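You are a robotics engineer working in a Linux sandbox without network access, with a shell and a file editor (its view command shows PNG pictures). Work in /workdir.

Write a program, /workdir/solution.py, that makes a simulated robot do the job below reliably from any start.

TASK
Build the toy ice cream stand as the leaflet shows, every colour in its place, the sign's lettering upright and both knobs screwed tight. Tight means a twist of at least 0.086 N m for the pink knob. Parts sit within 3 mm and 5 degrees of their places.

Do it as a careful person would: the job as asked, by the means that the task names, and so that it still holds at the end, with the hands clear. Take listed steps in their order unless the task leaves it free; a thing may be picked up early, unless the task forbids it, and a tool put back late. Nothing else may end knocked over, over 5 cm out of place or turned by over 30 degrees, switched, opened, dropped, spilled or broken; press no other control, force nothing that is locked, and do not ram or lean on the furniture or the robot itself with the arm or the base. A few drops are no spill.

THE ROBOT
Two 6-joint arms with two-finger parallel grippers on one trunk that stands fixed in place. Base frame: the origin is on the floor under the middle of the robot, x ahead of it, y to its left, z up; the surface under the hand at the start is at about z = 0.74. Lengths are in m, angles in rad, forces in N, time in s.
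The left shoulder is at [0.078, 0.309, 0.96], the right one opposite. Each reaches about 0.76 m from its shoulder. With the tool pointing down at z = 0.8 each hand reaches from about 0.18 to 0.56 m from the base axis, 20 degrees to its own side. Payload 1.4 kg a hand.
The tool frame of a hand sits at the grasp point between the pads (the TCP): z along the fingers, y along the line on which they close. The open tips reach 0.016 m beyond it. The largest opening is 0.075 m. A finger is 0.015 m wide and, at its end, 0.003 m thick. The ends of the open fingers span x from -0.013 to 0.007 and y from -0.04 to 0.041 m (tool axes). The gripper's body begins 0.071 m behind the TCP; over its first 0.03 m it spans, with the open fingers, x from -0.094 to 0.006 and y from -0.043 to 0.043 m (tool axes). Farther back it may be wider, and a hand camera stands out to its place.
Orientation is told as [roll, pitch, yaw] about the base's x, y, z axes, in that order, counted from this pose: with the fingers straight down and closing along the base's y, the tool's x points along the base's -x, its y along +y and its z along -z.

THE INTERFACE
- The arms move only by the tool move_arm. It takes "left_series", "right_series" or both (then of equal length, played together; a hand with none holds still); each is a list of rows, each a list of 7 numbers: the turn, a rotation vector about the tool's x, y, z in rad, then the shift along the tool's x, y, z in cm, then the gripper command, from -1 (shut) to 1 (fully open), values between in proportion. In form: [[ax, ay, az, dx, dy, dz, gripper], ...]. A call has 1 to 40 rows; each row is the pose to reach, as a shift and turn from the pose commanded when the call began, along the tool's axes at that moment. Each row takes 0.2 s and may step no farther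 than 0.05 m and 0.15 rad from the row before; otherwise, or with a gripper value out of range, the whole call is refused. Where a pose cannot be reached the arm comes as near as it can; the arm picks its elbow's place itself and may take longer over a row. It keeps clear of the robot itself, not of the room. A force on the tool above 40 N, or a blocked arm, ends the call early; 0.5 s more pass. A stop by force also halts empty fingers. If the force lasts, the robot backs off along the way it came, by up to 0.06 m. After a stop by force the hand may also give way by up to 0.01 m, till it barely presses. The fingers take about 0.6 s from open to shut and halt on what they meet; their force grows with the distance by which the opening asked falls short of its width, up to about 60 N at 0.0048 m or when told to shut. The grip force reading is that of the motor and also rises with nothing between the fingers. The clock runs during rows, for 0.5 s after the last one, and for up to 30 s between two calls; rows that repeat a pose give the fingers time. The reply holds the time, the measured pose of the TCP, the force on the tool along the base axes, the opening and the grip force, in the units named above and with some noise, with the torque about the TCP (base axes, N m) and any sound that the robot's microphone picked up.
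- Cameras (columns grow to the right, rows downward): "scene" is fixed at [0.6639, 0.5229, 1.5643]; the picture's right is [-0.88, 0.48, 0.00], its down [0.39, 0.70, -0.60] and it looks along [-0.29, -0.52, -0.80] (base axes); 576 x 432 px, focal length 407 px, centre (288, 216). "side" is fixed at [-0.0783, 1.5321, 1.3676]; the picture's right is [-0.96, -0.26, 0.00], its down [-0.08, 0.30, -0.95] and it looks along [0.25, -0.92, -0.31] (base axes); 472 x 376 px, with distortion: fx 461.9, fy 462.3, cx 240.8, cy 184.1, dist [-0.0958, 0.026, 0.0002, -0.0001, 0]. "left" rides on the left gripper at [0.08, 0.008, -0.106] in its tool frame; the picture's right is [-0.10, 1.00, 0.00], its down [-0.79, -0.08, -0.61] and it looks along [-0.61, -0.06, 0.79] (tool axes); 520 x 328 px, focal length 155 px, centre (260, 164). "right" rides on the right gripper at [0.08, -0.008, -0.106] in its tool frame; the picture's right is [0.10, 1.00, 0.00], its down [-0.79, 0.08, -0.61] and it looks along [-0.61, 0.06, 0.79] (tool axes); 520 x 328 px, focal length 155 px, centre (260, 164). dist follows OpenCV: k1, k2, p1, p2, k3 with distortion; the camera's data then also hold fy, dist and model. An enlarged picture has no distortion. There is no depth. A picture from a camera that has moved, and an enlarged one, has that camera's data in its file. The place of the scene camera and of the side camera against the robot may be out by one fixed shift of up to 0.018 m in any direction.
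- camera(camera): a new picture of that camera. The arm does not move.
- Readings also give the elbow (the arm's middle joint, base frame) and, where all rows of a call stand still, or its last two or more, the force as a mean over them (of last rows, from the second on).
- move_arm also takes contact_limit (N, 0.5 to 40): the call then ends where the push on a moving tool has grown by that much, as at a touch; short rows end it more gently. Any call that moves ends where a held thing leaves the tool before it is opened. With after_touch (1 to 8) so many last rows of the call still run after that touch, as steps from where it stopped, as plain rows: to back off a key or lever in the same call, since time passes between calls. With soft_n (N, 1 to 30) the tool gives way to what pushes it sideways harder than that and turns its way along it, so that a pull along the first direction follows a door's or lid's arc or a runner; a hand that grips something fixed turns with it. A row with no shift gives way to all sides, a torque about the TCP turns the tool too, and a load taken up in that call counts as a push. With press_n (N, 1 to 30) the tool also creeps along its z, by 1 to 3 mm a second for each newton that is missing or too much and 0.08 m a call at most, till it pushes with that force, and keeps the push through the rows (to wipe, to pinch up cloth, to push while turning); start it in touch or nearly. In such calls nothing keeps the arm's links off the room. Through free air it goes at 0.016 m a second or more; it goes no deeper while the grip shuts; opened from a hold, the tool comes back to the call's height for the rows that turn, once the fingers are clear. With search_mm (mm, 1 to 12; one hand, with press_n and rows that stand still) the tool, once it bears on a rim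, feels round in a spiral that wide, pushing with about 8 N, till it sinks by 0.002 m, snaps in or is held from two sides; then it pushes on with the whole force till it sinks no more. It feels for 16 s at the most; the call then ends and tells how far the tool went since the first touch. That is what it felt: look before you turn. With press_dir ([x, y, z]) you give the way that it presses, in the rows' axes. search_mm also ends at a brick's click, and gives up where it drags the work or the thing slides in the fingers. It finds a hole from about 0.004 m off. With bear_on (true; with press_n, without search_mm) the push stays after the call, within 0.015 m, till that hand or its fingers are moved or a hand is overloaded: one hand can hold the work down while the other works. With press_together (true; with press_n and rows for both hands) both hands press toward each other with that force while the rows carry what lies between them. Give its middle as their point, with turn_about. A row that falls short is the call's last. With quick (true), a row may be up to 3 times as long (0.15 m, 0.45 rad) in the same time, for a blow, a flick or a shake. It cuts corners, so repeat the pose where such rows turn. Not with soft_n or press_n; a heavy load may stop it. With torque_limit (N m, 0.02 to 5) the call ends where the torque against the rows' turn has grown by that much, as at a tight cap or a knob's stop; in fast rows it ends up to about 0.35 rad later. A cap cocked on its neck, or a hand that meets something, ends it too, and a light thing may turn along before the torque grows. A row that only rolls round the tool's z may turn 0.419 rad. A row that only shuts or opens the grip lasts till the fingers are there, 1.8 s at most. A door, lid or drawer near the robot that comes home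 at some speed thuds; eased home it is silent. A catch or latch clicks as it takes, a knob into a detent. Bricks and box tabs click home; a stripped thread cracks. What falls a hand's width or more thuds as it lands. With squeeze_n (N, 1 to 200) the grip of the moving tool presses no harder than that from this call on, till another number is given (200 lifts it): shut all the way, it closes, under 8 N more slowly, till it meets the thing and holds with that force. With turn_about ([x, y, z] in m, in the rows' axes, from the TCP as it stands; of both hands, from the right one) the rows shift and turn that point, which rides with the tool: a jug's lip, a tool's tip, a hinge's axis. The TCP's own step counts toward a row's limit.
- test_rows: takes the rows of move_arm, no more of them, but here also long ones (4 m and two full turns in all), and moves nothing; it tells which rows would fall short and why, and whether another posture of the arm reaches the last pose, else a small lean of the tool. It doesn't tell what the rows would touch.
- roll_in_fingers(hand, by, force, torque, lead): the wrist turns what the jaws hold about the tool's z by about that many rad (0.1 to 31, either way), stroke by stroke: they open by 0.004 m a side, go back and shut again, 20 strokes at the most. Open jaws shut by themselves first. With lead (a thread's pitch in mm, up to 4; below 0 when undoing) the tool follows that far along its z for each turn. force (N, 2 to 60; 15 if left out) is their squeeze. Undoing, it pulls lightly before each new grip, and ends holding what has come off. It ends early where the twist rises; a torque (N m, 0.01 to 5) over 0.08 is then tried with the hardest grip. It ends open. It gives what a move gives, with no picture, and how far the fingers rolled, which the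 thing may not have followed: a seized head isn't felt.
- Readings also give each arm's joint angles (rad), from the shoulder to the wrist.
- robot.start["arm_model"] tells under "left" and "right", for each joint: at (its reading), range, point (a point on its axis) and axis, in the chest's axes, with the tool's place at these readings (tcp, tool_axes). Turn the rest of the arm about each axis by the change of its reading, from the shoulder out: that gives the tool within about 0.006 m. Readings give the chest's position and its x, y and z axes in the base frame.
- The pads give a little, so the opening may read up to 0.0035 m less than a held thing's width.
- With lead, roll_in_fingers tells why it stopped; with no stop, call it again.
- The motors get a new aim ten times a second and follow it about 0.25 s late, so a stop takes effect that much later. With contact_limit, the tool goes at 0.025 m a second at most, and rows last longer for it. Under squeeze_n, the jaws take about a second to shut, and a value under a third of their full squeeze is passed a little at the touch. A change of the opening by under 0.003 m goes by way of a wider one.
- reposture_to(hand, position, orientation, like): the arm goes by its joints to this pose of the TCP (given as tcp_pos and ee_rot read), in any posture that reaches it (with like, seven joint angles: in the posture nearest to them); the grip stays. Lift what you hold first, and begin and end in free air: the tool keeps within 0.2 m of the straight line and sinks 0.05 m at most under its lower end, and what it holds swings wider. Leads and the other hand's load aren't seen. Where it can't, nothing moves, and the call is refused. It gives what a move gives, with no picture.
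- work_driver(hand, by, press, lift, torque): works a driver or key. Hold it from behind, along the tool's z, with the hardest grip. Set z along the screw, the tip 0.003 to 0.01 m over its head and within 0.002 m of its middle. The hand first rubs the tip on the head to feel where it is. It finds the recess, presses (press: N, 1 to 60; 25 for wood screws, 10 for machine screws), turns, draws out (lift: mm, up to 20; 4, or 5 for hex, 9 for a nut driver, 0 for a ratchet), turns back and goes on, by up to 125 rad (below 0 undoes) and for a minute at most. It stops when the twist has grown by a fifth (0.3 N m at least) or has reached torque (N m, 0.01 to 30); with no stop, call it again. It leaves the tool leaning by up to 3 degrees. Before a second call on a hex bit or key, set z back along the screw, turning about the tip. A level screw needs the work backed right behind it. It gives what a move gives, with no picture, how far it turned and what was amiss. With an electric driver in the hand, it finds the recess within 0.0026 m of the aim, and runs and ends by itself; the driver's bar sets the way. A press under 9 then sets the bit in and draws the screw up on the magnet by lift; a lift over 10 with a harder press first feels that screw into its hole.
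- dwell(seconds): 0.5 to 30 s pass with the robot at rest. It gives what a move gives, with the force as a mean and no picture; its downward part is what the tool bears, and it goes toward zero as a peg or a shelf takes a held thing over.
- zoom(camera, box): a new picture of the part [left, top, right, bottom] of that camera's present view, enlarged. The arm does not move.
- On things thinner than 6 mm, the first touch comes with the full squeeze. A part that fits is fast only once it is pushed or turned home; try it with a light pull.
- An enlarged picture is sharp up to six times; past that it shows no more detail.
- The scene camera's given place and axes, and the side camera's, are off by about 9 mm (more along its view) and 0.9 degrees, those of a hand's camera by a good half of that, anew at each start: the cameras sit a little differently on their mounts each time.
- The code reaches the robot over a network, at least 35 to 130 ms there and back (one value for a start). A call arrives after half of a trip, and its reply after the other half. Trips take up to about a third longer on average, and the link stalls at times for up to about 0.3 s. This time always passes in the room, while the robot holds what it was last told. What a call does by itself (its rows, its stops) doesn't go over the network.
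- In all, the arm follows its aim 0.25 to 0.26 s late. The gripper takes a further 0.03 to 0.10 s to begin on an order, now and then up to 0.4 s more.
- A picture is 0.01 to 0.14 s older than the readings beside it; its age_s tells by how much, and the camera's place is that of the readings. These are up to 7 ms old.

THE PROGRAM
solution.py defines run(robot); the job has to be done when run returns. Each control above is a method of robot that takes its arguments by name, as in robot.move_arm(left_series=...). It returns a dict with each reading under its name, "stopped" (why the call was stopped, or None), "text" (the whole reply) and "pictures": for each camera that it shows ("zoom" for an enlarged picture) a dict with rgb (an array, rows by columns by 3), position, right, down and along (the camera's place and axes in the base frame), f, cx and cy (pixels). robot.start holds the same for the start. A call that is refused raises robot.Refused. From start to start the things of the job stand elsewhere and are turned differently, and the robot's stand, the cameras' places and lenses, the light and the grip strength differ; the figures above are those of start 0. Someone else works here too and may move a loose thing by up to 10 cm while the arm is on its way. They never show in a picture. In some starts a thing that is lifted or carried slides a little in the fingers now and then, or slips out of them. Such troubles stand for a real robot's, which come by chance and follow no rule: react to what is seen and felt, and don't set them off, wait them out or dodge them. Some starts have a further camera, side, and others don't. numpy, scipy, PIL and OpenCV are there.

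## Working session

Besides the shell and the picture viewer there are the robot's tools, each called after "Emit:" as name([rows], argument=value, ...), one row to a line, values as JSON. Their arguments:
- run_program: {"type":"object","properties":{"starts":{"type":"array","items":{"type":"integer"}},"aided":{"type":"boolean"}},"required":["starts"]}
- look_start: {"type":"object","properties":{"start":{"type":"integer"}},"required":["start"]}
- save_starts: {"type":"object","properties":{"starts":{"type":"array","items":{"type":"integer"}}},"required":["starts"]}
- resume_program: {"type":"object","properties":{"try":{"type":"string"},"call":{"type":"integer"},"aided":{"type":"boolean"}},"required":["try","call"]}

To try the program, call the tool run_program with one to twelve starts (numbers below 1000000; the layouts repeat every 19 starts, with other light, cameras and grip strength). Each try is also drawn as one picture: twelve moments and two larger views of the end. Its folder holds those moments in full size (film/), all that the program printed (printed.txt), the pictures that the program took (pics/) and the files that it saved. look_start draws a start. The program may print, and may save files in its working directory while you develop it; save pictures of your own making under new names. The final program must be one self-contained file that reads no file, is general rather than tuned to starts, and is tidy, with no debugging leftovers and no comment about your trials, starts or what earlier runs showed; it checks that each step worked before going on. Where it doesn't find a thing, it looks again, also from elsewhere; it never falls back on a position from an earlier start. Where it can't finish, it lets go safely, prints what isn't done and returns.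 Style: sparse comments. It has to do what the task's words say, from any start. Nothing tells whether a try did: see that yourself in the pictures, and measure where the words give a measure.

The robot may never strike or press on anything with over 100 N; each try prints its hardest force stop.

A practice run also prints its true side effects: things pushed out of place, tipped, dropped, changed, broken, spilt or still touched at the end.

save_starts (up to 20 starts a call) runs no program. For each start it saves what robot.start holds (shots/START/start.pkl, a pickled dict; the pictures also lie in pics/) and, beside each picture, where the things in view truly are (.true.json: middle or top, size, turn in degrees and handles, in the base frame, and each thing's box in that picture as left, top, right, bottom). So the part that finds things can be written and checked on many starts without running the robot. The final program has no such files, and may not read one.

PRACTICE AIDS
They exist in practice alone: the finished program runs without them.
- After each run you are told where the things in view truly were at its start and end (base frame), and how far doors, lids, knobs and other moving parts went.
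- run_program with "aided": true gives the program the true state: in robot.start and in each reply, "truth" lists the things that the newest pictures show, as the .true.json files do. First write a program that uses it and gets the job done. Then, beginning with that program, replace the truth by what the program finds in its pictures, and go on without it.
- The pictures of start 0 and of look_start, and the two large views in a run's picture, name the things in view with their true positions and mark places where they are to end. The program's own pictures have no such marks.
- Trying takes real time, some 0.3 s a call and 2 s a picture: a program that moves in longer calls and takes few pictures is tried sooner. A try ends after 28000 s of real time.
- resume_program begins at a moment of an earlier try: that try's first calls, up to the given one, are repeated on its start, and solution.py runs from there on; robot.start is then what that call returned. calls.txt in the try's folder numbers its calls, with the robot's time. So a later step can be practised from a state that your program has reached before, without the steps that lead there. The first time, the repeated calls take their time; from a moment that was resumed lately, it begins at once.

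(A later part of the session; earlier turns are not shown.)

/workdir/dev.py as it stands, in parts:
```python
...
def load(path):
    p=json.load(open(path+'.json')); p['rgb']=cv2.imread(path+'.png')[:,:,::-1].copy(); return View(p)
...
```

```bash
mkdir -p /workdir/src; cd /workdir; cat > src/a_core.py <<'E'
"""Builds the toy ice cream stand: cones, scoops, toppings, posts, sign and knobs."""
import cv2
import numpy as np
from scipy.spatial.transform import Rotation

TABLE = 0.74
UP = np.array([0.0, 0.0, 1.0])
DOWNWARD = np.diag([-1.0, 1.0, -1.0])
SIDES = ("left", "right")


class Trouble(Exception):
    """A step did not work."""


def mat(v):
    return Rotation.from_rotvec(v).as_matrix()


def vec(R):
    return Rotation.from_matrix(R).as_rotvec()


def rz(a):
    return mat(np.multiply.outer(a, UP))


def unit(v):
    return v / np.maximum(np.linalg.norm(v, axis=-1, keepdims=True), 1e-12)


def skew(v):
    return np.array([[0, -v[2], v[1]], [v[2], 0, -v[0]], [-v[1], v[0], 0]])


def wrap(a, period=2 * np.pi):
    return (a + period / 2) % period - period / 2


def heading(v):
    return np.arctan2(v[..., 1], v[..., 0])


def tool_axes(yaw, tilt):
    """Fingers pointing down, leaning by tilt toward the direction yaw."""
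    return rz(yaw) @ mat(np.multiply.outer(tilt, [0.0, -1.0, 0.0])) @ DOWNWARD


def swing(a, b):
    """The least turn that takes the unit vector a to b."""
    c = np.cross(a, b)
    return mat(unit(c) * np.arctan2(np.linalg.norm(c), a @ b))


class Pose:
    def __init__(self, p, R=None):
        self.p = np.array(p, float)
        self.R = np.eye(3) if R is None else R

    def __call__(self, points):
        return np.asarray(points) @ self.R.T + self.p

    def __mul__(self, other):
        return Pose(self(other.p), self.R @ other.R)

    def inv(self):
        return Pose(-self.p @ self.R, self.R.T)

    def shifted(self, d):
        return Pose(self.p + d, self.R)

    def raised(self, dz):
        return self.shifted(dz * UP)

    def twisted(self, x, about=None):
        """Shifted by x[:3] and turned by x[3:] round a point."""
        about = self.p if about is None else about
        turn = mat(x[3:])
        return Pose(about + turn @ (self.p - about) + x[:3], turn @ self.R)

    def minus(self, other):
        return np.r_[self.p - other.p, vec(self.R @ other.R.T)]

    @property
    def yaw(self):
        return heading(self.R[:, 0])

    @property
    def lean(self):
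        return np.arccos(np.clip(self.R[2, 2], -1, 1))


# ---------------------------------------------------------------- arms

class Chain:
    """Nominal kinematics of one arm."""
    OFFSET, UPPER, FORE, LINK, HAND = 0.02, 0.264, (-0.06, 0.245), 0.074, np.array([0.044, 0.0, 0.1662])
    JOINTS = [0, 1, 3, 4, 5, 6]

    def __init__(self, model, chest):
        self.range = np.array(model["range"])[self.JOINTS]
        self.base = np.array([*model["point"][0][:2], 0.0]) + chest
        self.sign = np.sign(model["axis"][0][2])

    def solve(self, p, R):
        """Joint angles, the margin to the limits, and the places of elbow, forearm end and wrist."""
        wrist = p - R @ self.HAND
        w = wrist - self.base
        azimuth = heading(w)
        out = np.stack([np.cos(azimuth), np.sin(azimuth), 0 * azimuth], -1)
        x, z = R[..., 0], R[..., 2]
        pitch = np.arctan2((z * out).sum(-1), z[..., 2]) % (2 * np.pi)
        q5 = np.arccos(np.clip(self.sign * (z * np.cross(UP, out)).sum(-1), -1, 1))
        sin, cos = np.sin(pitch)[..., None], np.cos(pitch)[..., None]
        e = out * cos - UP * sin
        q6 = self.sign * np.arctan2((np.cross(e, x) * z).sum(-1), (e * x).sum(-1))
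        end = wrist - self.LINK * (out * sin + UP * cos)
        r, h = ((end - self.base) * out).sum(-1) - self.OFFSET, end[..., 2] - self.base[2]
        fore = np.hypot(*self.FORE)
        bend = np.arccos(np.clip((r * r + h * h - self.UPPER ** 2 - fore ** 2) / (2 * self.UPPER * fore), -1, 1))
        q2 = np.arctan2(r, h) - np.arctan2(fore * np.sin(bend), self.UPPER + fore * np.cos(bend))
        q3 = bend - np.arctan2(*self.FORE)
        q = np.stack([self.sign * azimuth, q2, q3, pitch - q2 - q3, q5, q6], -1)
        margin = np.minimum(q - self.range[:, 0], self.range[:, 1] - q).min(-1)
        margin = np.minimum(margin, np.minimum(q3 - 0.5, 1.2 - abs(q5 - np.pi / 2)))
        elbow = self.base + out * (self.OFFSET + self.UPPER * np.sin(q2))[..., None] \
            + UP * self.UPPER * np.cos(q2)[..., None]
        return q, margin, (elbow, end, wrist)

    def links(self, pose):
        """Each joint's point, its link's axes and its own axis."""
        q, _, (elbow, end, wrist) = self.solve(pose.p, pose.R)
        turn = rz(self.sign * q[0])
        R = [np.eye(3), turn] + [turn @ mat([0, a, 0]) for a in np.cumsum(q[1:4])]
        R.append(R[4] @ mat([self.sign * q[4], 0, 0]))
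        points = [self.base, self.base + turn[:, 0] * self.OFFSET, elbow, end, wrist, wrist]
        axes = [UP * self.sign] + [turn[:, 1]] * 3 + [R[4][:, 0] * self.sign, pose.R[:, 2] * self.sign]
        return q, list(zip(points, R, axes))


class Bend:
    """Bayesian linear model of how far the hand truly lies from its readings."""
    WAVES, NOISE = 40, np.array([0.0004] * 3 + [0.0013] * 3)

    def __init__(self, chain):
        self.chain = chain
        rng = np.random.default_rng(0)
        self.wave, self.phase = rng.normal(size=(self.WAVES, 6)), rng.uniform(0, 2 * np.pi, self.WAVES)
        n = self.features(Pose(chain.base + [0.3, 0, -0.1], DOWNWARD), 0.0).shape[1]
        self.mean, self.cov = np.zeros(n), np.eye(n)

    def features(self, pose, play):
        q, links = self.chain.links(pose)
        zero, columns = np.zeros((3, 3)), []
        for i, (point, R, axis) in enumerate(links):
            joint = np.r_[np.cross(axis, pose.p - point), axis][:, None]
            columns += [np.r_[-skew(pose.p - point) @ R, R] * 0.007, np.r_[R, zero] * 0.0015, joint * 0.023]
            if i == 0:
                columns += [joint * play * 0.002, np.r_[np.eye(3), zero] * 0.01]
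        waves = np.cos(self.wave @ q + self.phase) * np.sqrt(2 / self.WAVES)
        return np.hstack(columns + [np.r_[pose.R, zero] * 0.006, np.r_[zero, pose.R] * 0.008,
                                    np.kron(np.diag([0.0006] * 3 + [0.004] * 3), waves)])

    def error(self, pose, play):
        return self.features(pose, play) @ self.mean

    def spread(self, pose, play):
        A = self.features(pose, play)
        return A @ self.cov @ A.T + np.diag(self.NOISE ** 2)

    def learn(self, pose, play, error, information):
        A = self.features(pose, play)
        gain = self.cov @ A.T @ np.linalg.solve(np.eye(6) + information @ self.spread(pose, play), information)
        self.mean = self.mean + gain @ (error - A @ self.mean)
        self.cov = self.cov - gain @ A @ self.cov


def camera_pose(picture):
    axes = np.array([picture["right"], picture["down"], picture["along"]]).T
    return Pose(picture["position"], Rotation.from_matrix(axes).as_matrix())


class Arm:
    """One arm, moved by where its fingers truly are."""

    def __init__(self, robot, side):
        self.robot, self.side = robot, side
        start = robot.start
        self.chain = Chain(start["arm_model"][side], np.array(start["chest position"]))
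        self.bend = Bend(self.chain)
        self.play, self.azimuth = 0.0, None
        self.fingers = Pose(np.zeros(3))
        self.grip = 2 * start[side + "_width"] / 0.075 - 1
        self.held = None
        self.note(start)
        self.command = self.read
        self.mount = self.read.inv() * camera_pose(start["pictures"][side])
        self.size = start["pictures"][side]["rgb"].shape[1::-1]
        self.lens = [start["pictures"][side][k] for k in ("f", "cx", "cy")]

    def note(self, reply):
        side = self.side
        turn = Rotation.from_euler("xyz", reply[side + "_ee_rot"]).as_matrix()
        self.read = Pose(reply[side + "_tcp_pos"], turn @ DOWNWARD)
        self.width, self.force = reply[side + "_width"], np.array(reply[side + "_force"])
        self.reply = reply
        azimuth = self.chain.solve(self.read.p, self.read.R)[0][0]
        if self.azimuth is not None:
            self.play = np.clip(self.play + (azimuth - self.azimuth) / 0.002, -1, 1)
        self.azimuth = azimuth

    def true(self, read):
        return read.twisted(self.bend.error(read, self.play)) * self.fingers

    @property
    def pose(self):
        return self.true(self.read)

    @property
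    def aim(self):
        return self.true(self.command)

    def reading_for(self, pose, play=None):
        goal = read = pose * self.fingers.inv()
        for _ in range(3):
            read = goal.twisted(-self.bend.error(read, self.play if play is None else play))
        return read

    def call(self, name, **options):
        reply = getattr(self.robot, name)(**options)
        self.note(reply)
        return reply

    def send(self, reads, **options):
        """Plays poses, given as readings, as the rows of one call."""
        steps = [self.command.inv() * r for r in reads]
        rows = [[*map(float, vec(s.R)), *map(float, 100 * s.p), float(self.grip)] for s in steps]
        reply = self.call("move_arm", **{self.side + "_series": rows}, **options)
        pushed = "press_n" in options or "soft_n" in options
        self.command = self.read if reply["stopped"] or pushed else reads[-1]
        return reply["stopped"]

    def follow(self, reads, step=0.035, turn=0.12, rest=0, **options):
        rows, last = [], self.command
        for read in reads:
            d = read.minus(last)
            n = int(np.ceil(max(np.linalg.norm(d[:3]) / step, np.linalg.norm(d[3:]) / turn, 1e-6)))
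            rows += [last.twisted(d * k / n) for k in range(1, n + 1)]
            last = read
        rows += [last] * rest
        for k in range(0, len(rows), 40):
            stopped = self.send(rows[k:k + 40], **options)
            if stopped:
                return stopped
        return None

    def move(self, *poses, **options):
        return self.follow([self.reading_for(p) for p in poses], **options)

    def nudge(self, shift, turn=(0, 0, 0), about=None, **options):
        return self.follow([self.command.twisted(np.r_[shift, turn], about)], **options)

    def open_to(self, width, rest=2, **options):
        self.grip = float(np.clip(2 * width / 0.075 - 1, -1, 1))
        return self.send([self.command] * (1 + rest), **options)
E
cat > src/b_view.py <<'E'


# ---------------------------------------------------------------- pictures

class View:
    """A picture with its camera's pose in the world."""

    def __init__(self, picture, pose, arm=None):
        self.rgb, self.pose, self.arm = picture["rgb"], pose, arm
        self.f, self.centre = picture["f"], np.array([picture["cx"], picture["cy"]]) - 0.5
        self.size = np.array(self.rgb.shape[1::-1])
        self.blurred = {}
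        if arm:
            self.read, self.play, self.width = arm.read, arm.play, arm.width

    def pixels(self, points):
        q = (np.asarray(points) - self.pose.p) @ self.pose.R
        return self.f * q[..., :2] / np.maximum(q[..., 2:], 1e-3) + self.centre

    def rays(self, pixels):
        u = (np.asarray(pixels, float) - self.centre) / self.f
        return np.concatenate([u, np.ones(u.shape[:-1] + (1,))], -1) @ self.pose.R.T

    def at_height(self, pixels, z):
        d = self.rays(pixels)
        return self.pose.p + d * ((z - self.pose.p[2]) / d[..., 2:])

    def scale(self, point):
        """Pixels to the metre at a point."""
        return self.f / max((point - self.pose.p) @ self.pose.R[:, 2], 1e-3)

    def inside(self, pixels, margin=0):
        return ((pixels >= margin) & (pixels <= self.size - 1 - margin)).all(-1)

    def sample(self, pixels, blur=0.7):
        blur = round(blur * 2) / 2 if blur > 1 else 0.7
        if blur not in self.blurred:
            self.blurred[blur] = cv2.GaussianBlur(self.rgb.astype(np.float32), (0, 0), blur)
        u = np.asarray(pixels, np.float32)
        flat = u.reshape(-1, u.shape[-2] if u.ndim > 2 else 1, 2)
        found = cv2.remap(self.blurred[blur], flat, None, cv2.INTER_LINEAR, borderMode=cv2.BORDER_REPLICATE)
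        return found.reshape(*u.shape[:-1], 3)


def zoom_box(pose, lens, size, points, most=6.0):
    """The part of a camera's picture that holds these points."""
    q = pose.inv()(points)
    u = lens[0] * q[:, :2] / np.maximum(q[:, 2:], 0.01) + lens[1:]
    size = np.array(size, float)
    low, high = np.clip(u.min(0), 0, size), np.clip(u.max(0), 0, size)
    span = size * np.clip(((high - low) / size).max(), 1 / most, 1)
    low = np.clip((low + high - span) / 2, 0, size - span)
    return [int(round(v)) for v in (*low, *(low + span))]


def hand_view(arm, points=None, most=6.0):
    """A new picture from a hand, enlarged to these points."""
    if points is None:
        picture = arm.robot.camera(camera=arm.side)["pictures"][arm.side]
    else:
        box = zoom_box(arm.pose * arm.fingers.inv() * arm.mount, arm.lens, arm.size, points, most)
        picture = arm.robot.zoom(camera=arm.side, box=box)["pictures"]["zoom"]
    arm.read = camera_pose(picture) * arm.mount.inv()
    return View(picture, arm.pose * arm.fingers.inv() * arm.mount, arm)


def cube(centre, radius):
    return centre + radius * np.array([[x, y, z] for x in (-1, 1) for y in (-1, 1) for z in (-1, 1)])
E
cat > src/x_dev.py <<'E'


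import pickle, time, sys
class Spy:
    """Logs every call."""
    def __init__(s, robot):
        s.r = robot; s.start = robot.start; s.Refused = robot.Refused; s.log = []; s.truth = robot.start.get('truth'); s.n = 0; s.t = 0
        s.f = open('dbg.txt', 'w')
    def __getattr__(s, name):
        def f(**k):
            r = getattr(s.r, name)(**k); s.n += 1
            s.t = r.get('time_s', s.t)
            if r.get('truth'): s.truth = r['truth']
            s.log.append((name, k, {a: b for a, b in r.items() if a != 'pictures'}, {c: {x: y for x, y in p.items() if x != 'rgb'} for c, p in r['pictures'].items()}))
            return r
        return f
    def say(s, *a):
        np.set_printoptions(precision=4, suppress=True, linewidth=200)
        print(f'[{s.n} {s.t}]', *a, file=s.f, flush=True)
    def keep(s, name, view, **k):
        s.views = getattr(s, 'views', [])
        s.views.append(dict(name=name, n=s.n, rgb=cv2.imencode('.png', view.rgb)[1], p=view.pose.p, R=view.pose.R, f=view.f, c=view.centre, truth=s.truth, **k))
    def save(s):
        pickle.dump((s.log, getattr(s, 'views', [])), open('log.pkl', 'wb'))
    def thing(s, name, near=None):
        t = [x for x in s.truth if name in x['name']]
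        if near is not None: t.sort(key=lambda x: np.linalg.norm(np.array(x['centre'])[:2] - np.array(near)[:2]))
        return t[0] if t else None
E
cat > t1.py <<'E'
exec(open('src/a_core.py').read())
import pickle
out=pickle.load(open('cal.pkl','rb'))
np.set_printoptions(precision=4,suppress=True)
for run,(am,Rc,tc,D) in out.items():
    for h in SIDES:
        c=Chain(am[h],np.array([0,0,.96]))
        print(np.abs([c.solve(x['p'],x['Rt'])[0]-x['q'] for x in D if x['h']==h]).max(0))
E
python3 t1.py
```

```text
[0.0011 0.0021 0.0019 0.0019 0.0022 0.0021]
[0.0015 0.0028 0.0069 0.0041 0.0018 0.0023]
[0.0018 0.0027 0.0036 0.0029 0.002  0.0026]
[0.0018 0.0054 0.0101 0.0063 0.002  0.0027]
```

```bash
cd /workdir; cat > src/c_fit.py <<'E'


# ---------------------------------------------------------------- fitting outlines

def counter_outline(view, pose):
    """Edges of the counter's top, with image normals that point away from the wood."""
    loops = [(np.array([[-1, -1], [1, -1], [1, 1], [-1, 1]]) * [0.14, 0.068], 0.0, 0.008)]
    a = -np.arange(24) * np.pi / 12
    loops += [(np.c_[x + 0.0166 * np.cos(a), -0.0285 + 0.0166 * np.sin(a)], -0.0005, 0.005) for x in (-.07, 0, .07)]
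    loops += [(np.array([[-1, -1], [-1, 1], [1, 1], [1, -1]]) * 0.0098 + [x, .0445], -0.0005, 0.005) for x in (-.118, .118)]
    points, along = [], []
    for corners, z, gap in loops:
        for a, b in zip(corners, np.roll(corners, -1, 0)):
            n = max(1, round(np.linalg.norm(b - a) / gap))
            points.append(np.c_[a + np.outer((np.arange(n) + 0.5) / n, b - a), np.full(n, z)])
            along.append(np.tile([*unit(b - a), 0], (n, 1)))
    points = pose(np.vstack(points))
    t = unit(view.pixels(points + 1e-4 * np.vstack(along) @ pose.R.T) - view.pixels(points))
    return points, np.c_[-t[:, 1], t[:, 0]]


def trace(view, points, normals, reach):
    u = view.pixels(points)
    s = np.linspace(-reach, reach, 41)
    line = u[:, None] + s[None, :, None] * normals[:, None]
    t = np.c_[-normals[:, 1], normals[:, 0]][:, None]
    colour = sum(view.sample(line + k * t, reach / 12) for k in (-1.5, 0, 1.5)) / 3
    score = -np.gradient(colour, s, axis=1) @ [1, 1, -1]
    k = (score * np.exp(-0.5 * (s / reach) ** 2))[:, 1:-1].argmax(1) + 1
    i = np.arange(len(k))
    a, b, c = score[i, k - 1], score[i, k], score[i, k + 1]
    d = s[k] + np.clip(0.5 * (a - c) / np.minimum(a - 2 * b + c, -1e-6), -1, 1) * (s[1] - s[0])
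    outside = view.sample(u + normals * (d + 3)[:, None])
    return d, view.inside(u, reach) & (b > 3) & (outside.max(1) > 35)


def fit(view, outline, pose, reaches):
    for reach in reaches:
        points, normals = outline(view, pose)
        d, ok = trace(view, points, normals, reach)
        points, normals, d = points[ok], normals[ok], d[ok]
        u = view.pixels(points)
        g = np.stack([((view.pixels(points + 1e-5 * e) - u) * normals).sum(1) for e in np.eye(3)], 1) / 1e-5
        J = np.c_[g, np.cross(points - pose.p, g)]
        x = np.zeros(6)
        for k in range(12):
            w = 1 / (1 + ((d - J @ x) / (reach / 6)) ** 2)
            H = J.T @ (J * w[:, None])
            x = np.linalg.solve(H + np.eye(6) * 1e3, J.T @ (w * d))
        pose = pose.twisted(x)
    return pose, H / 4, (len(d), np.median(abs(d - J @ x)))


def calibrate(arm, counter):
    view = hand_view(arm, counter(cube(np.zeros(3), 1) * [0.155, 0.085, 0.005]))
    sd = np.sqrt(np.diag(arm.bend.spread(view.read, view.play))[:3].sum())
    seen, H, quality = fit(view, counter_outline, counter, [r for r in (50, 40, 30, 20, 12, 8, 5, 3, 3) if r < 13 or r < 4000 * sd])
    hand = counter * seen.inv() * arm.pose * arm.fingers.inv()
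    A = np.eye(6)
    A[:3, 3:] = -skew(counter.p - hand.p)
    before = arm.pose
    arm.bend.learn(view.read, view.play, hand.minus(view.read), A.T @ H @ A)
    arm.robot.say('cal', arm.side, quality, arm.pose.minus(before) * 1000)
E
cat > src/x1.py <<'E'
D=np.radians
def setup(robot, sides=SIDES):
    arms={s:Arm(robot,s) for s in SIDES}
    c=robot.thing('counter'); counter=Pose([*c['centre'][:2],.776],rz(D(c['yaw'])))
    for s,a in arms.items():
        sg=-a.chain.sign; a.park=Pose([.27,.43*sg,.98],tool_axes(0,0)); a.move(a.park)
    for s in sides:
        a=arms[s]; sg=-a.chain.sign
        for p,yaw,tilt in (([.3,.15,.95],-10,5),([.33,.06,.88],-40,20),([.4,.1,.9],-20,30),([.36,.0,.87],-10,10),([.3,.17,.9],-60,25)):
            a.move(Pose([p[0],p[1]*sg+(counter.p[1] if sg>0 else 0),p[2]],tool_axes(D(yaw*sg),D(tilt))),rest=1); calibrate(a,counter)
        a.move(a.park)
    return arms,counter
E
cat > exp.py <<'E'
def run(robot):
    robot=Spy(robot)
    try: go(robot)
    finally: robot.save()
def go(robot):
    arms,counter=setup(robot)
    L,R=arms['left'],arms['right']
    def look(a,c,r,name,**k): robot.keep(name,hand_view(a,cube(np.array(c),r)),tool=(a.pose.p,a.pose.R),**k)
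    def fixed(cam,c,r,name):
        p=robot.start['pictures'][cam]; P=camera_pose(p)
        pic=robot.zoom(camera=cam,box=zoom_box(P,[p['f'],p['cx'],p['cy']],p['rgb'].shape[1::-1],cube(np.array(c),r)))['pictures']['zoom']
        robot.keep(name,View(pic,P))
    fixed('scene',counter.p,.12,'scene counter')
    for a,names in((R,['pink toy','toffee','cherry']),(L,['cone','green toy','swirl','yellow'])):
        for nm in names:
            c=np.array(robot.thing(nm,[.3,.13])['centre'])
            yaw=heading(c-a.chain.base)
            if nm=='toffee': yaw=D(0)
            for tilt,dz,back in((30,.06,0.),(42,.065,-.01)):
                P=Pose(c+[0,0,dz]-back*rz(yaw)[:,0],tool_axes(yaw,D(tilt)))
                if nm=='toffee': P=Pose(c+[.05,0,.07],tool_axes(D(80),D(tilt)))
                if tilt==30: a.move(P.raised(.93-P.p[2]))
                robot.say(nm,a.move(P,rest=1,contact_limit=15) if 0 else a.move(P,rest=1)); look(a,c,.024,nm)
            a.move(P.raised(.93-P.p[2]))
        a.move(a.park)
    R.move(Pose([.36,-.06,.86],tool_axes(0,0)))
    for w in(.075,.04,.02,0):
        R.open_to(w,rest=3); look(R,R.pose([0,0,0]),.03,'fing',width=R.width)
    R.open_to(.075)
    robot.keep('full',hand_view(R),tool=(R.pose.p,R.pose.R))
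    R.move(Pose([.38,-.08,.86],tool_axes(0,0)))
    L.move(Pose([.36,.15,.9],tool_axes(D(-60),D(50))));L.move(Pose([.37,.09,.88],tool_axes(D(-88),D(55))),rest=1)
    def both(nm):
        robot.keep(nm,hand_view(L,cube(R.pose([-.01,0,-.09]),.1)),tool=(R.pose.p,R.pose.R),width=R.width)
        fixed('side',R.pose([-.01,0,-.09]),.11,nm+' side'); robot.views[-1]['tool']=(R.pose.p,R.pose.R)
    both('hand')
    R.move(Pose([.38,-.08,.86],tool_axes(D(90),0)),rest=1); both('hand90')
    L.move(Pose([.36,.15,.95],tool_axes(D(-60),D(50))),L.park)
    # camera onto the counter
    P=Pose([.41,.06,.86],tool_axes(D(90),D(65)))
    R.move(P,rest=1); robot.say(R.pose.p, R.chain.solve(P.p,P.R)[:2])
    s=R.move(P.raised(-.085),contact_limit=6); robot.say('cam touch',s,R.pose.p,R.pose(R.mount.p),R.reply['text'])
    fixed('scene',R.pose.p-[0,.08,0],.1,'touch')
    R.move(P)
E
cat > build.sh <<'E'
cd /workdir; cat "$@" > solution.py; python3 -c "import ast;ast.parse(open('solution.py').read())"; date
E
bash build.sh src/a_core.py src/b_view.py src/c_fit.py src/x_dev.py src/x1.py exp.py
```

```text
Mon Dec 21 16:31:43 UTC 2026
```

Emit:
run_program(starts=[3], aided=true)

```text
start 3: the program crashed; ended at 32 s after 25 calls; force stops 0; side effects: none; picture: runs/005_start3/film.png
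truly, at the start (base frame, m): toy ice cream counter middle [0.412, -0.059, 0.758], turned -86.0 degrees; toy cone middle [0.278, 0.219, 0.773], turned -162.0 degrees; pink toy scoop middle [0.334, -0.287, 0.762], turned -108.0 degrees; brown toy scoop middle [0.34, -0.456, 0.762], turned 70.0 degrees; toy cream swirl middle [0.604, 0.268, 0.757], turned 2.0 degrees; toy cone middle [0.56, -0.23, 0.773], turned 120.0 degrees; yellow toy scoop middle [0.44, 0.191, 0.762], turned 15.0 degrees; green toy scoop middle [0.34, 0.3, 0.762], turned 9.0 degrees; toy cherry middle [0.596, -0.099, 0.754], turned -16.0 degrees; toy cone middle [0.279, 0.132, 0.773], turned -43.0 degrees; blue toy scoop middle [0.499, -0.457, 0.762], turned -24.0 degrees; purple toy scoop middle [0.433, 0.276, 0.762], turned 40.0 degrees; toy toffee stick middle [0.222, -0.087, 0.759], turned 156.0 degrees; green post middle [0.508, -0.308, 0.851], turned -86.0 degrees; green post middle [0.512, -0.364, 0.851], turned -86.0 degrees; ice cream sign middle [0.274, -0.077, 0.76], turned -90.0 degrees
truly, at the end (base frame, m): toy ice cream counter middle [0.412, -0.059, 0.758], turned -86.0 degrees; toy cone middle [0.278, 0.219, 0.773], turned -162.0 degrees; pink toy scoop middle [0.334, -0.287, 0.762], turned -108.0 degrees; brown toy scoop middle [0.34, -0.456, 0.762], turned 70.0 degrees; toy cream swirl middle [0.604, 0.268, 0.757], turned 2.0 degrees; toy cone middle [0.56, -0.23, 0.773], turned 120.0 degrees; yellow toy scoop middle [0.44, 0.191, 0.762], turned 15.0 degrees; green toy scoop middle [0.34, 0.3, 0.762], turned 9.0 degrees; toy cherry middle [0.596, -0.099, 0.754], turned -16.0 degrees; toy cone middle [0.279, 0.132, 0.773], turned -43.0 degrees; blue toy scoop middle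 [0.499, -0.457, 0.762], turned -24.0 degrees; purple toy scoop middle [0.433, 0.276, 0.762], turned 40.0 degrees; toy toffee stick middle [0.222, -0.087, 0.759], turned 156.0 degrees; green post middle [0.508, -0.308, 0.851], turned -86.0 degrees; green post middle [0.512, -0.364, 0.851], turned -86.0 degrees; ice cream sign middle [0.274, -0.077, 0.76], turned -90.0 degrees
Traceback (most recent call last):
  File "solution.py", line 439, in run
    try: go(robot)
         ~~^^^^^^^
  File "solution.py", line 449, in go
    fixed('scene',counter.p,.12,'scene counter')
    ~~~~~^^^^^^^^^^^^^^^^^^^^^^^^^^^^^^^^^^^^^^^
  File "solution.py", line 448, in fixed
    robot.keep(name,View(pic,P))
    ~~~~~~~~~~^^^^^^^^^^^^^^^^^^
  File "solution.py", line 418, in keep
    s.views.append(dict(name=name, n=s.n, rgb=cv2.imencode('.png', view.rgb)[1], p=view.pose.p, R=view.pose.R, f=view.f, c=view.centre, truth=s.truth, **k))
    ^^^^^^^^^^^^^^
AttributeError: 'function' object has no attribute 'append'

During handling of the above exception, another exception occurred:

Traceback (most recent call last):
  File "solution.py", line 440, in run
    finally: robot.save()
             ~~~~~~~~~~^^
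  File "solution.py", line 420, in save
    pickle.dump((s.log, getattr(s, 'views', [])), open('log.pkl', 'wb'))
    ~~~~~~~~~~~^^^^^^^^^^^^^^^^^^^^^^^^^^^^^^^^^^^^^^^^^^^^^^^^^^^^^^^^^
AttributeError: Can't get local object 'Spy.__getattr__.<locals>.f'
```

```bash
cd /workdir; cat runs/005*/dbg.txt | grep -v '^left_\|^chest'
```

```text
[4 7.6] cal left (190, np.float64(0.1847420540906186)) [ -2.3535  -8.5927  -4.866   -1.0869 -32.3588   6.8219]
[6 9.7] cal left (185, np.float64(0.1551343050782388)) [-0.7543  1.4143 -0.4347  2.8911  0.4083  0.3229]
[8 11.4] cal left (184, np.float64(0.18765588794575674)) [-0.8886 -1.0617  0.621   1.3578  1.2097 -3.7096]
[10 13.1] cal left (182, np.float64(0.15106729112548223)) [ 1.1005  0.8943 -2.1048  1.0551 -1.4734 -0.4641]
[12 15.6] cal left (200, np.float64(0.21009264717907206)) [-0.7745 -0.4119 -0.2103  0.1408 -3.6548  0.5102]
[15 20.9] cal right (191, np.float64(0.1662425828414226)) [-6.1645 -2.9021  1.4861 10.4695 22.8113 24.1816]
[17 23.0] cal right (203, np.float64(0.16090398858859073)) [ 2.6624 -5.201  -2.5176 -7.2084 -0.0229  1.0623]
[19 24.7] cal right (193, np.float64(0.20493212052218213)) [-0.5868  1.5148  0.3954  1.0746  0.7166  5.3906]
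[21 26.4] cal right (197, np.float64(0.16313251759515096)) [ 0.4013 -1.3513 -0.7036 -2.5224  1.3662 -0.9326]
[23 28.9] cal right (203, np.float64(0.1847476999066981)) [-0.1507 -0.478  -0.0028  0.6546 -3.4677 -1.7548]
```

```bash
cd /workdir; sed -i "s/        s.views = getattr(s, 'views', \[\])/        pass/; s/s.n = 0; s.t = 0/s.n = 0; s.t = 0; s.views = []/" src/x_dev.py; bash build.sh src/a_core.py src/b_view.py src/c_fit.py src/x_dev.py src/x1.py exp.py
```

```text
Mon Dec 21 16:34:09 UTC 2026
```

Emit:
run_program(starts=[3], aided=true)

```text
start 3: the program ran to its end; ended at 113 s after 93 calls; force stops 0; side effects: none; picture: runs/006_start3/film.png
truly, at the start (base frame, m): toy ice cream counter middle [0.412, -0.059, 0.758], turned -86.0 degrees; toy cone middle [0.278, 0.219, 0.773], turned -162.0 degrees; pink toy scoop middle [0.334, -0.287, 0.762], turned -108.0 degrees; brown toy scoop middle [0.34, -0.456, 0.762], turned 70.0 degrees; toy cream swirl middle [0.604, 0.268, 0.757], turned 2.0 degrees; toy cone middle [0.56, -0.23, 0.773], turned 120.0 degrees; yellow toy scoop middle [0.44, 0.191, 0.762], turned 15.0 degrees; green toy scoop middle [0.34, 0.3, 0.762], turned 9.0 degrees; toy cherry middle [0.596, -0.099, 0.754], turned -16.0 degrees; toy cone middle [0.279, 0.132, 0.773], turned -43.0 degrees; blue toy scoop middle [0.499, -0.457, 0.762], turned -24.0 degrees; purple toy scoop middle [0.433, 0.276, 0.762], turned 40.0 degrees; toy toffee stick middle [0.222, -0.087, 0.759], turned 156.0 degrees; green post middle [0.508, -0.308, 0.851], turned -86.0 degrees; green post middle [0.512, -0.364, 0.851], turned -86.0 degrees; ice cream sign middle [0.274, -0.077, 0.76], turned -90.0 degrees
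truly, at the end (base frame, m): toy ice cream counter middle [0.412, -0.059, 0.758], turned -86.0 degrees; toy cone middle [0.278, 0.219, 0.773], turned -162.0 degrees; pink toy scoop middle [0.334, -0.287, 0.762], turned -108.0 degrees; brown toy scoop middle [0.34, -0.456, 0.762], turned 70.0 degrees; toy cream swirl middle [0.604, 0.268, 0.757], turned 2.0 degrees; toy cone middle [0.56, -0.23, 0.773], turned 120.0 degrees; yellow toy scoop middle [0.44, 0.191, 0.762], turned 15.0 degrees; green toy scoop middle [0.34, 0.3, 0.762], turned 9.0 degrees; toy cherry middle [0.596, -0.099, 0.754], turned -16.0 degrees; toy cone middle [0.279, 0.132, 0.773], turned -43.0 degrees; blue toy scoop middle [0.499, -0.457, 0.762], turned -24.0 degrees; purple toy scoop middle [0.433, 0.276, 0.762], turned 40.0 degrees; toy toffee stick middle [0.222, -0.087, 0.759], turned 156.0 degrees; green post middle [0.508, -0.308, 0.851], turned -86.0 degrees; green post middle [0.512, -0.364, 0.851], turned -86.0 degrees; ice cream sign middle [0.274, -0.077, 0.76], turned -90.0 degrees
```

```bash
cd /workdir; cat runs/006*/dbg.txt | grep -v '^left_\|^chest\| cal '
cat > lg.py <<'E'
import glob,pickle,sys
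for f in sorted(glob.glob('src/[a-w]_*.py')): exec(open(f).read())
np.set_printoptions(precision=4,suppress=True,linewidth=200)
def getlog(r):
    log,vs=pickle.load(open(glob.glob(f'runs/{r}*/log.pkl')[0],'rb'))
    for d in vs:
        d['v']=View(dict(rgb=cv2.imdecode(d['rgb'],1),f=d['f'],cx=d['c'][0]+.5,cy=d['c'][1]+.5),Pose(d['p'],d['R']))
    return log,vs
def sheet(ims,out='v/a.png',cols=4,sc=1,names=None):
    ims=[cv2.resize(i,None,fx=sc,fy=sc,interpolation=cv2.INTER_AREA) for i in ims]
    h=max(i.shape[0] for i in ims);w=max(i.shape[1] for i in ims);cols=min(cols,len(ims))
    M=np.zeros((-(-len(ims)//cols)*h,cols*w,3),np.uint8)
    for k,i in enumerate(ims):
        i=i.copy()
        if names: cv2.putText(i,str(names[k]),(3,14),0,0.5,(255,255,0),1)
        M[k//cols*h:k//cols*h+i.shape[0],k%cols*w:k%cols*w+i.shape[1]]=i
    cv2.imwrite(out,M[:,:,::-1])
def dots(im,u,c=(0,255,0),r=.8):
    for p in u: cv2.circle(im,tuple(np.int32(np.clip(p,-3000,3000)*16)),int(r*16),c,-1,16,4)
    return im
E
python3 - <<'E'
exec(open('lg.py').read())
log,vs=getlog('006')
sheet([d['v'].rgb for d in vs[1:17]],sc=.8,names=[d['name'] for d in vs[1:17]])
sheet([d['v'].rgb for d in vs[17:]],'v/b.png',cols=3,names=[d['name'] for d in vs[17:]])
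E
```

```text
[27 35.1] pink toy None
[29 36.4] pink toy None
[33 41.9] toffee None
[35 43.2] toffee None
[39 48.7] cherry None
[41 50.0] cherry None
[46 58.5] cone None
[48 59.7] cone None
[52 64.3] green toy None
[54 65.6] green toy None
[58 70.6] swirl None
[60 71.9] swirl None
[64 76.7] yellow None
[66 78.0] yellow None
[90 108.9] [0.4085 0.0632 0.8618] (array([ 0.5772,  0.5911,  1.9121, -0.2254,  0.7083, -0.5756]), np.float64(0.337518291707098))
[91 112.0] cam touch stopped in row 3 (right hand): the force on the tool changed by as much as was asked; the commanded pose now lies on the row's line, as far along as the tool got [0.4106 0.0615 0.811 ] [ 0.4187 -0.0672  0.7837] time_s: 112.0
right_tcp_pos: [0.4099, 0.071, 0.8182]
right_ee_rot: [-0.003, -1.133, 1.55]
right_force: [-0.2, 1.1, 0.8]
right_torque: [-0.18, 0.05, -0.04]
right_width: 0.0751
right_gripper_force: 0.1
right_joint angles: [0.604, 0.71, 0.0, 1.927, -0.393, 0.749, -0.531]
right_elbow: [0.2184, -0.1918, 1.1581]
right joints allow a turn about the tool's z of: [2.618, -1.571]
stopped in row 3 (right hand): the force on the tool changed by as much as was asked; the commanded pose now lies on the row's line, as far along as the tool got
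```

View /workdir/v/a.png

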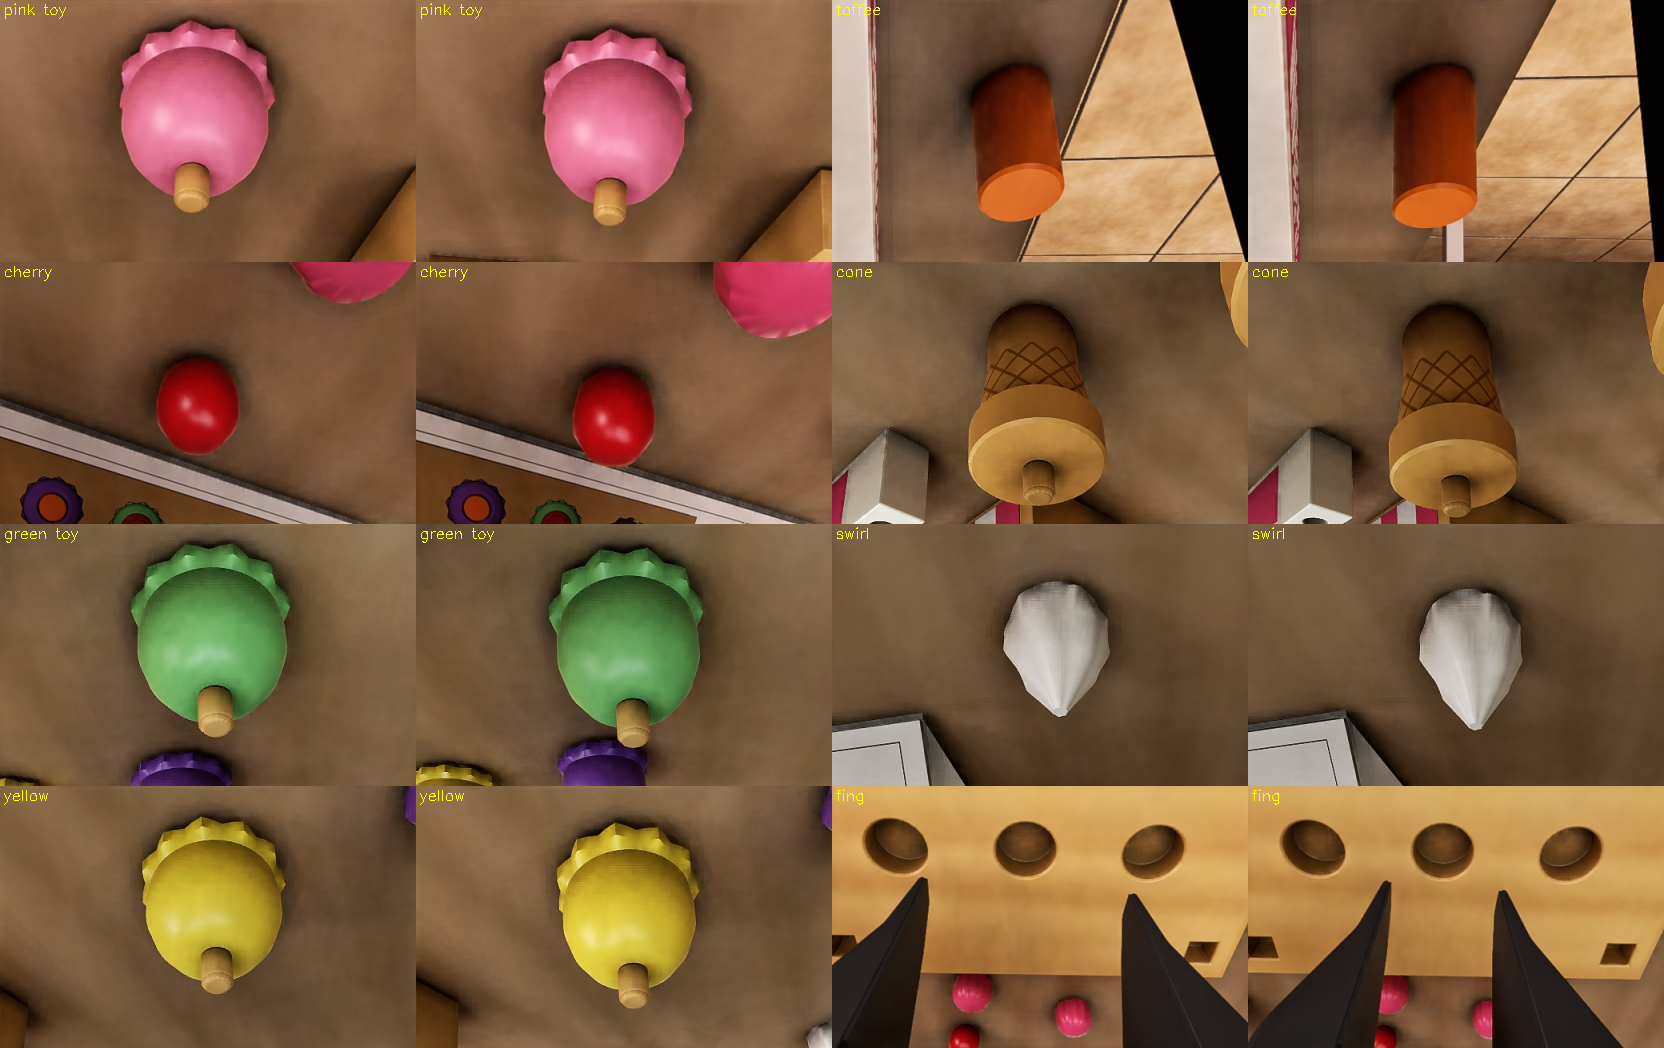

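View /workdir/v/b.png

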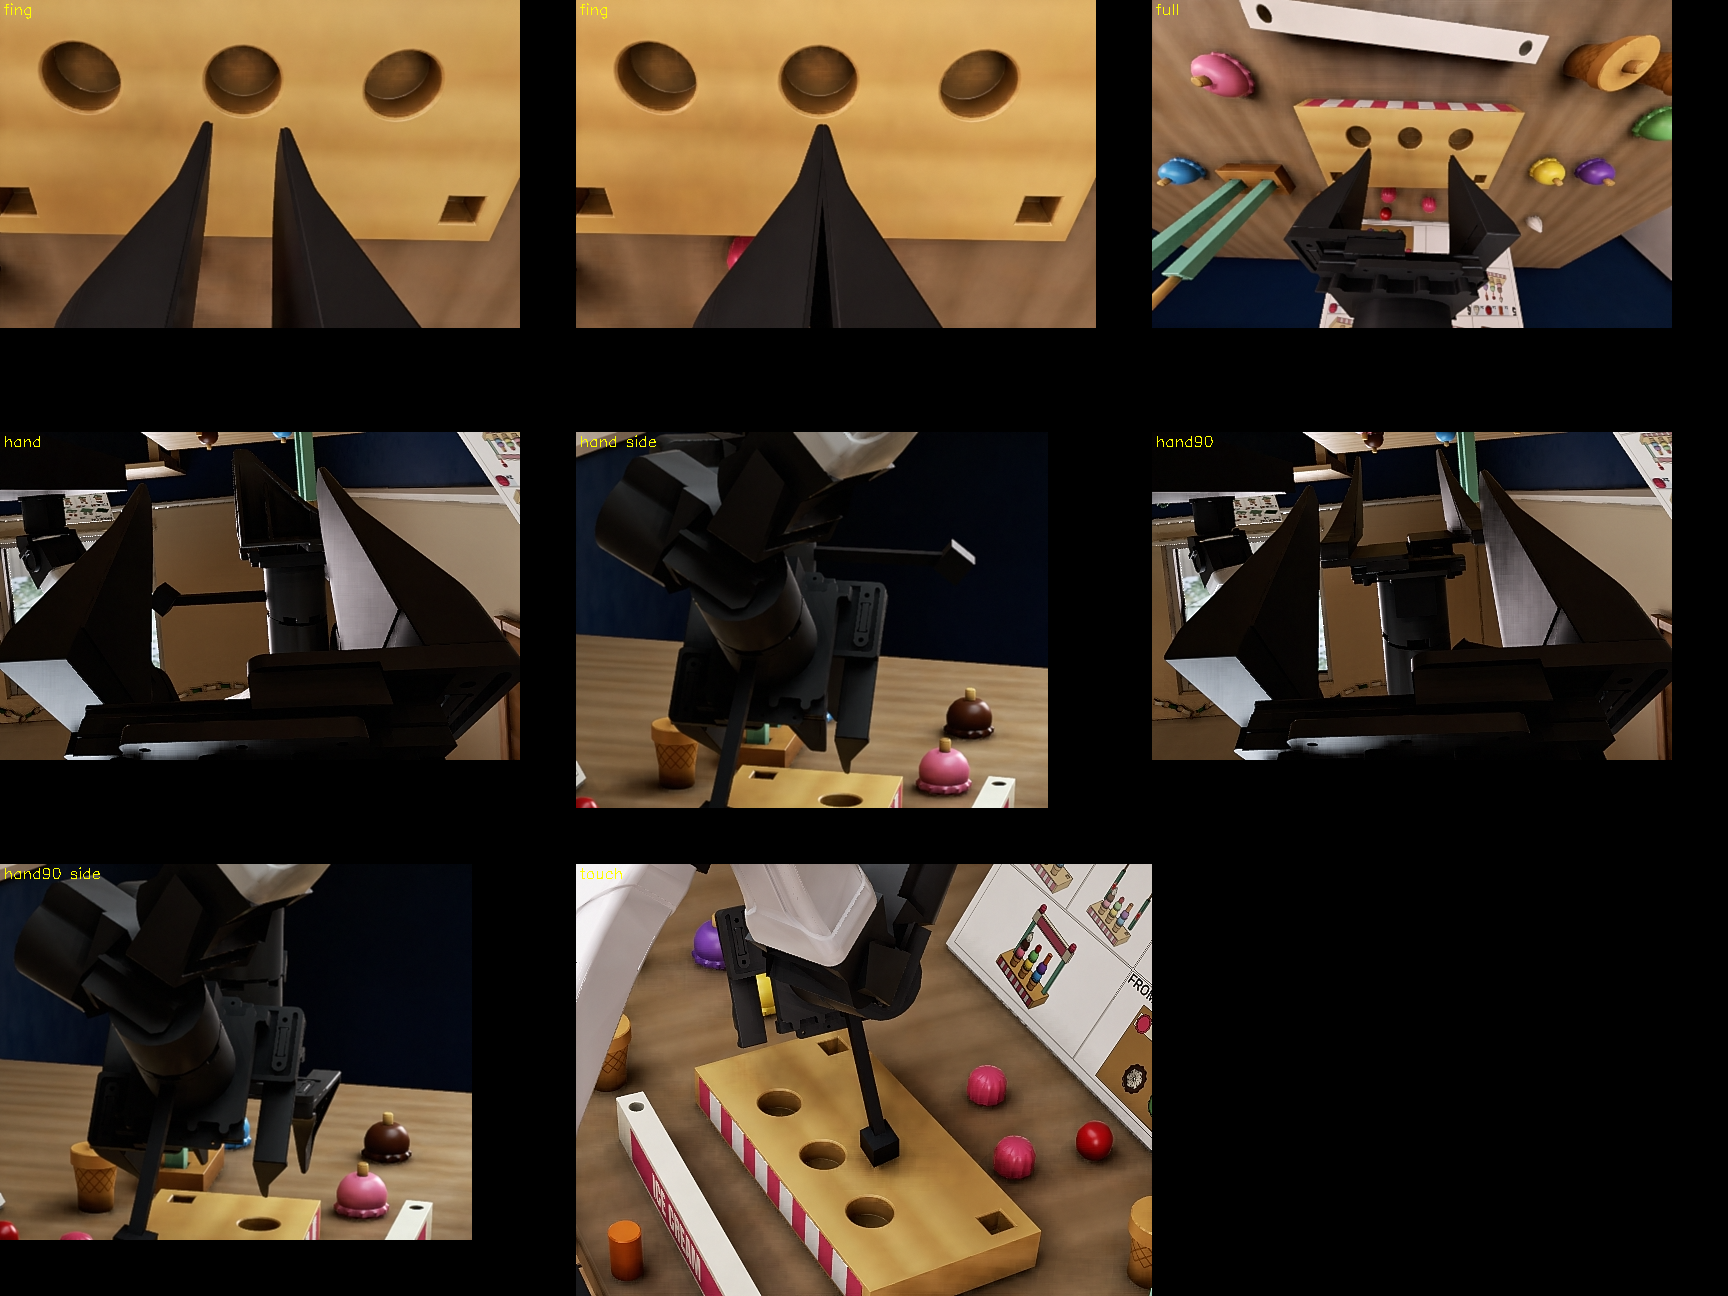

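```bash
cd /workdir; python3 - <<'E'
exec(open('lg.py').read())
from scipy.optimize import least_squares
log,vs=getlog('006')
def tv(d):
    T=Pose(*d['tool']); v=d['v']; return View(dict(rgb=v.rgb,f=v.f,cx=v.centre[0]+.5,cy=v.centre[1]+.5),T.inv()*v.pose)
def sym(v,a,b):
    r=least_squares(lambda x:np.r_[v.pixels(x)-a,v.pixels(x*[1,-1,1])-b],[0,-.04,0]);return r.x*1000,r.fun.round(1)
f=[d for d in vs if d['name']=='fing']
for d in f:
    v=tv(d); m=(v.rgb.max(2)<70); m[:100]=0
    m=cv2.morphologyEx(m.astype(np.uint8),cv2.MORPH_OPEN,np.ones((3,3)))
    n,lab,st,_=cv2.connectedComponentsWithStats(m)
    tips=[]
    for i in range(1,n):
        if st[i,4]>3000:
            y=st[i,1];tips.append((np.nonzero(lab[y+1]==i)[0].mean(),y))
    tips.sort()
    print(d['width'],v.f,v.pose.p,tips, sym(v,*tips) if len(tips)==2 else '')
v=tv(f[2]);print('kink',sym(v,(175,183),(316,190)),'far',sym(v,(75,300),(408,312)))
v=tv([d for d in vs if d['name']=='full'][0])
print('base',sym(v,(133,231),(368,234)),sym(v,(150,208),(352,215)),'plate',sym(v,(164,275),(337,292)))
ims=[]
for nm in('hand','hand90'):
    d=[d for d in vs if d['name']==nm][0];v=tv(d)
    ax=0 if nm=='hand' else 1
    X,Z=np.meshgrid(np.arange(-.13,.13,.0004),np.arange(-.22,.03,.0004))
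    P=np.stack([X,0*X+(.02),Z],-1) if ax==0 else np.stack([0*X-.01,X,Z],-1)
    im=(255*(v.sample(v.pixels(P))/255)**.45).astype(np.uint8)
    for k in range(0,650,50): im[:,k+25:k+26,1]=160; im[k:k+1,:,1]=160
    ims.append(im)
sheet(ims,cols=2)
E
```

```text
0.0749 487.5 [ 0.0794 -0.0074 -0.105 ] [(np.float64(112.5), np.int32(115)), (np.float64(375.0), np.int32(135))] (array([ -3.3666, -40.7959,  21.6114]), array([ 0.1, -0.9, -0.1,  0.9]))
0.04 487.5 [ 0.0794 -0.0074 -0.105 ] [(np.float64(172.5), np.int32(119)), (np.float64(318.0), np.int32(131))] (array([ -3.2971, -22.6188,  21.583 ]), array([ 0., -0., -0.,  0.]))
0.0199 487.5 [ 0.0794 -0.0074 -0.105 ] [(np.float64(206.5), np.int32(122)), (np.float64(285.0), np.int32(128))] (array([ -3.1813, -12.1824,  21.4285]), array([ 0. , -0.3, -0. ,  0.3]))
0.0001 487.5 [ 0.0794 -0.0074 -0.105 ] [(np.float64(246.0), np.int32(125))] 
kink (array([ -1.3409, -18.0875,  -9.9894]), array([ 0.1, -1.8, -0.1,  1.8])) far (array([ -2.3701, -33.3073, -45.546 ]), array([ 0.2, -4. , -0.2,  4.1]))
base (array([-19.6722, -77.9252, -52.0812]), array([ 0.2, -4.3, -0.2,  4.7])) (array([-34.7186, -86.8288, -25.3203]), array([ 0.1, -2.4, -0.2,  2.6])) plate (array([-31.0585, -50.677 , -76.4694]), array([-0.2,  5.6,  0.2, -6. ]))
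```

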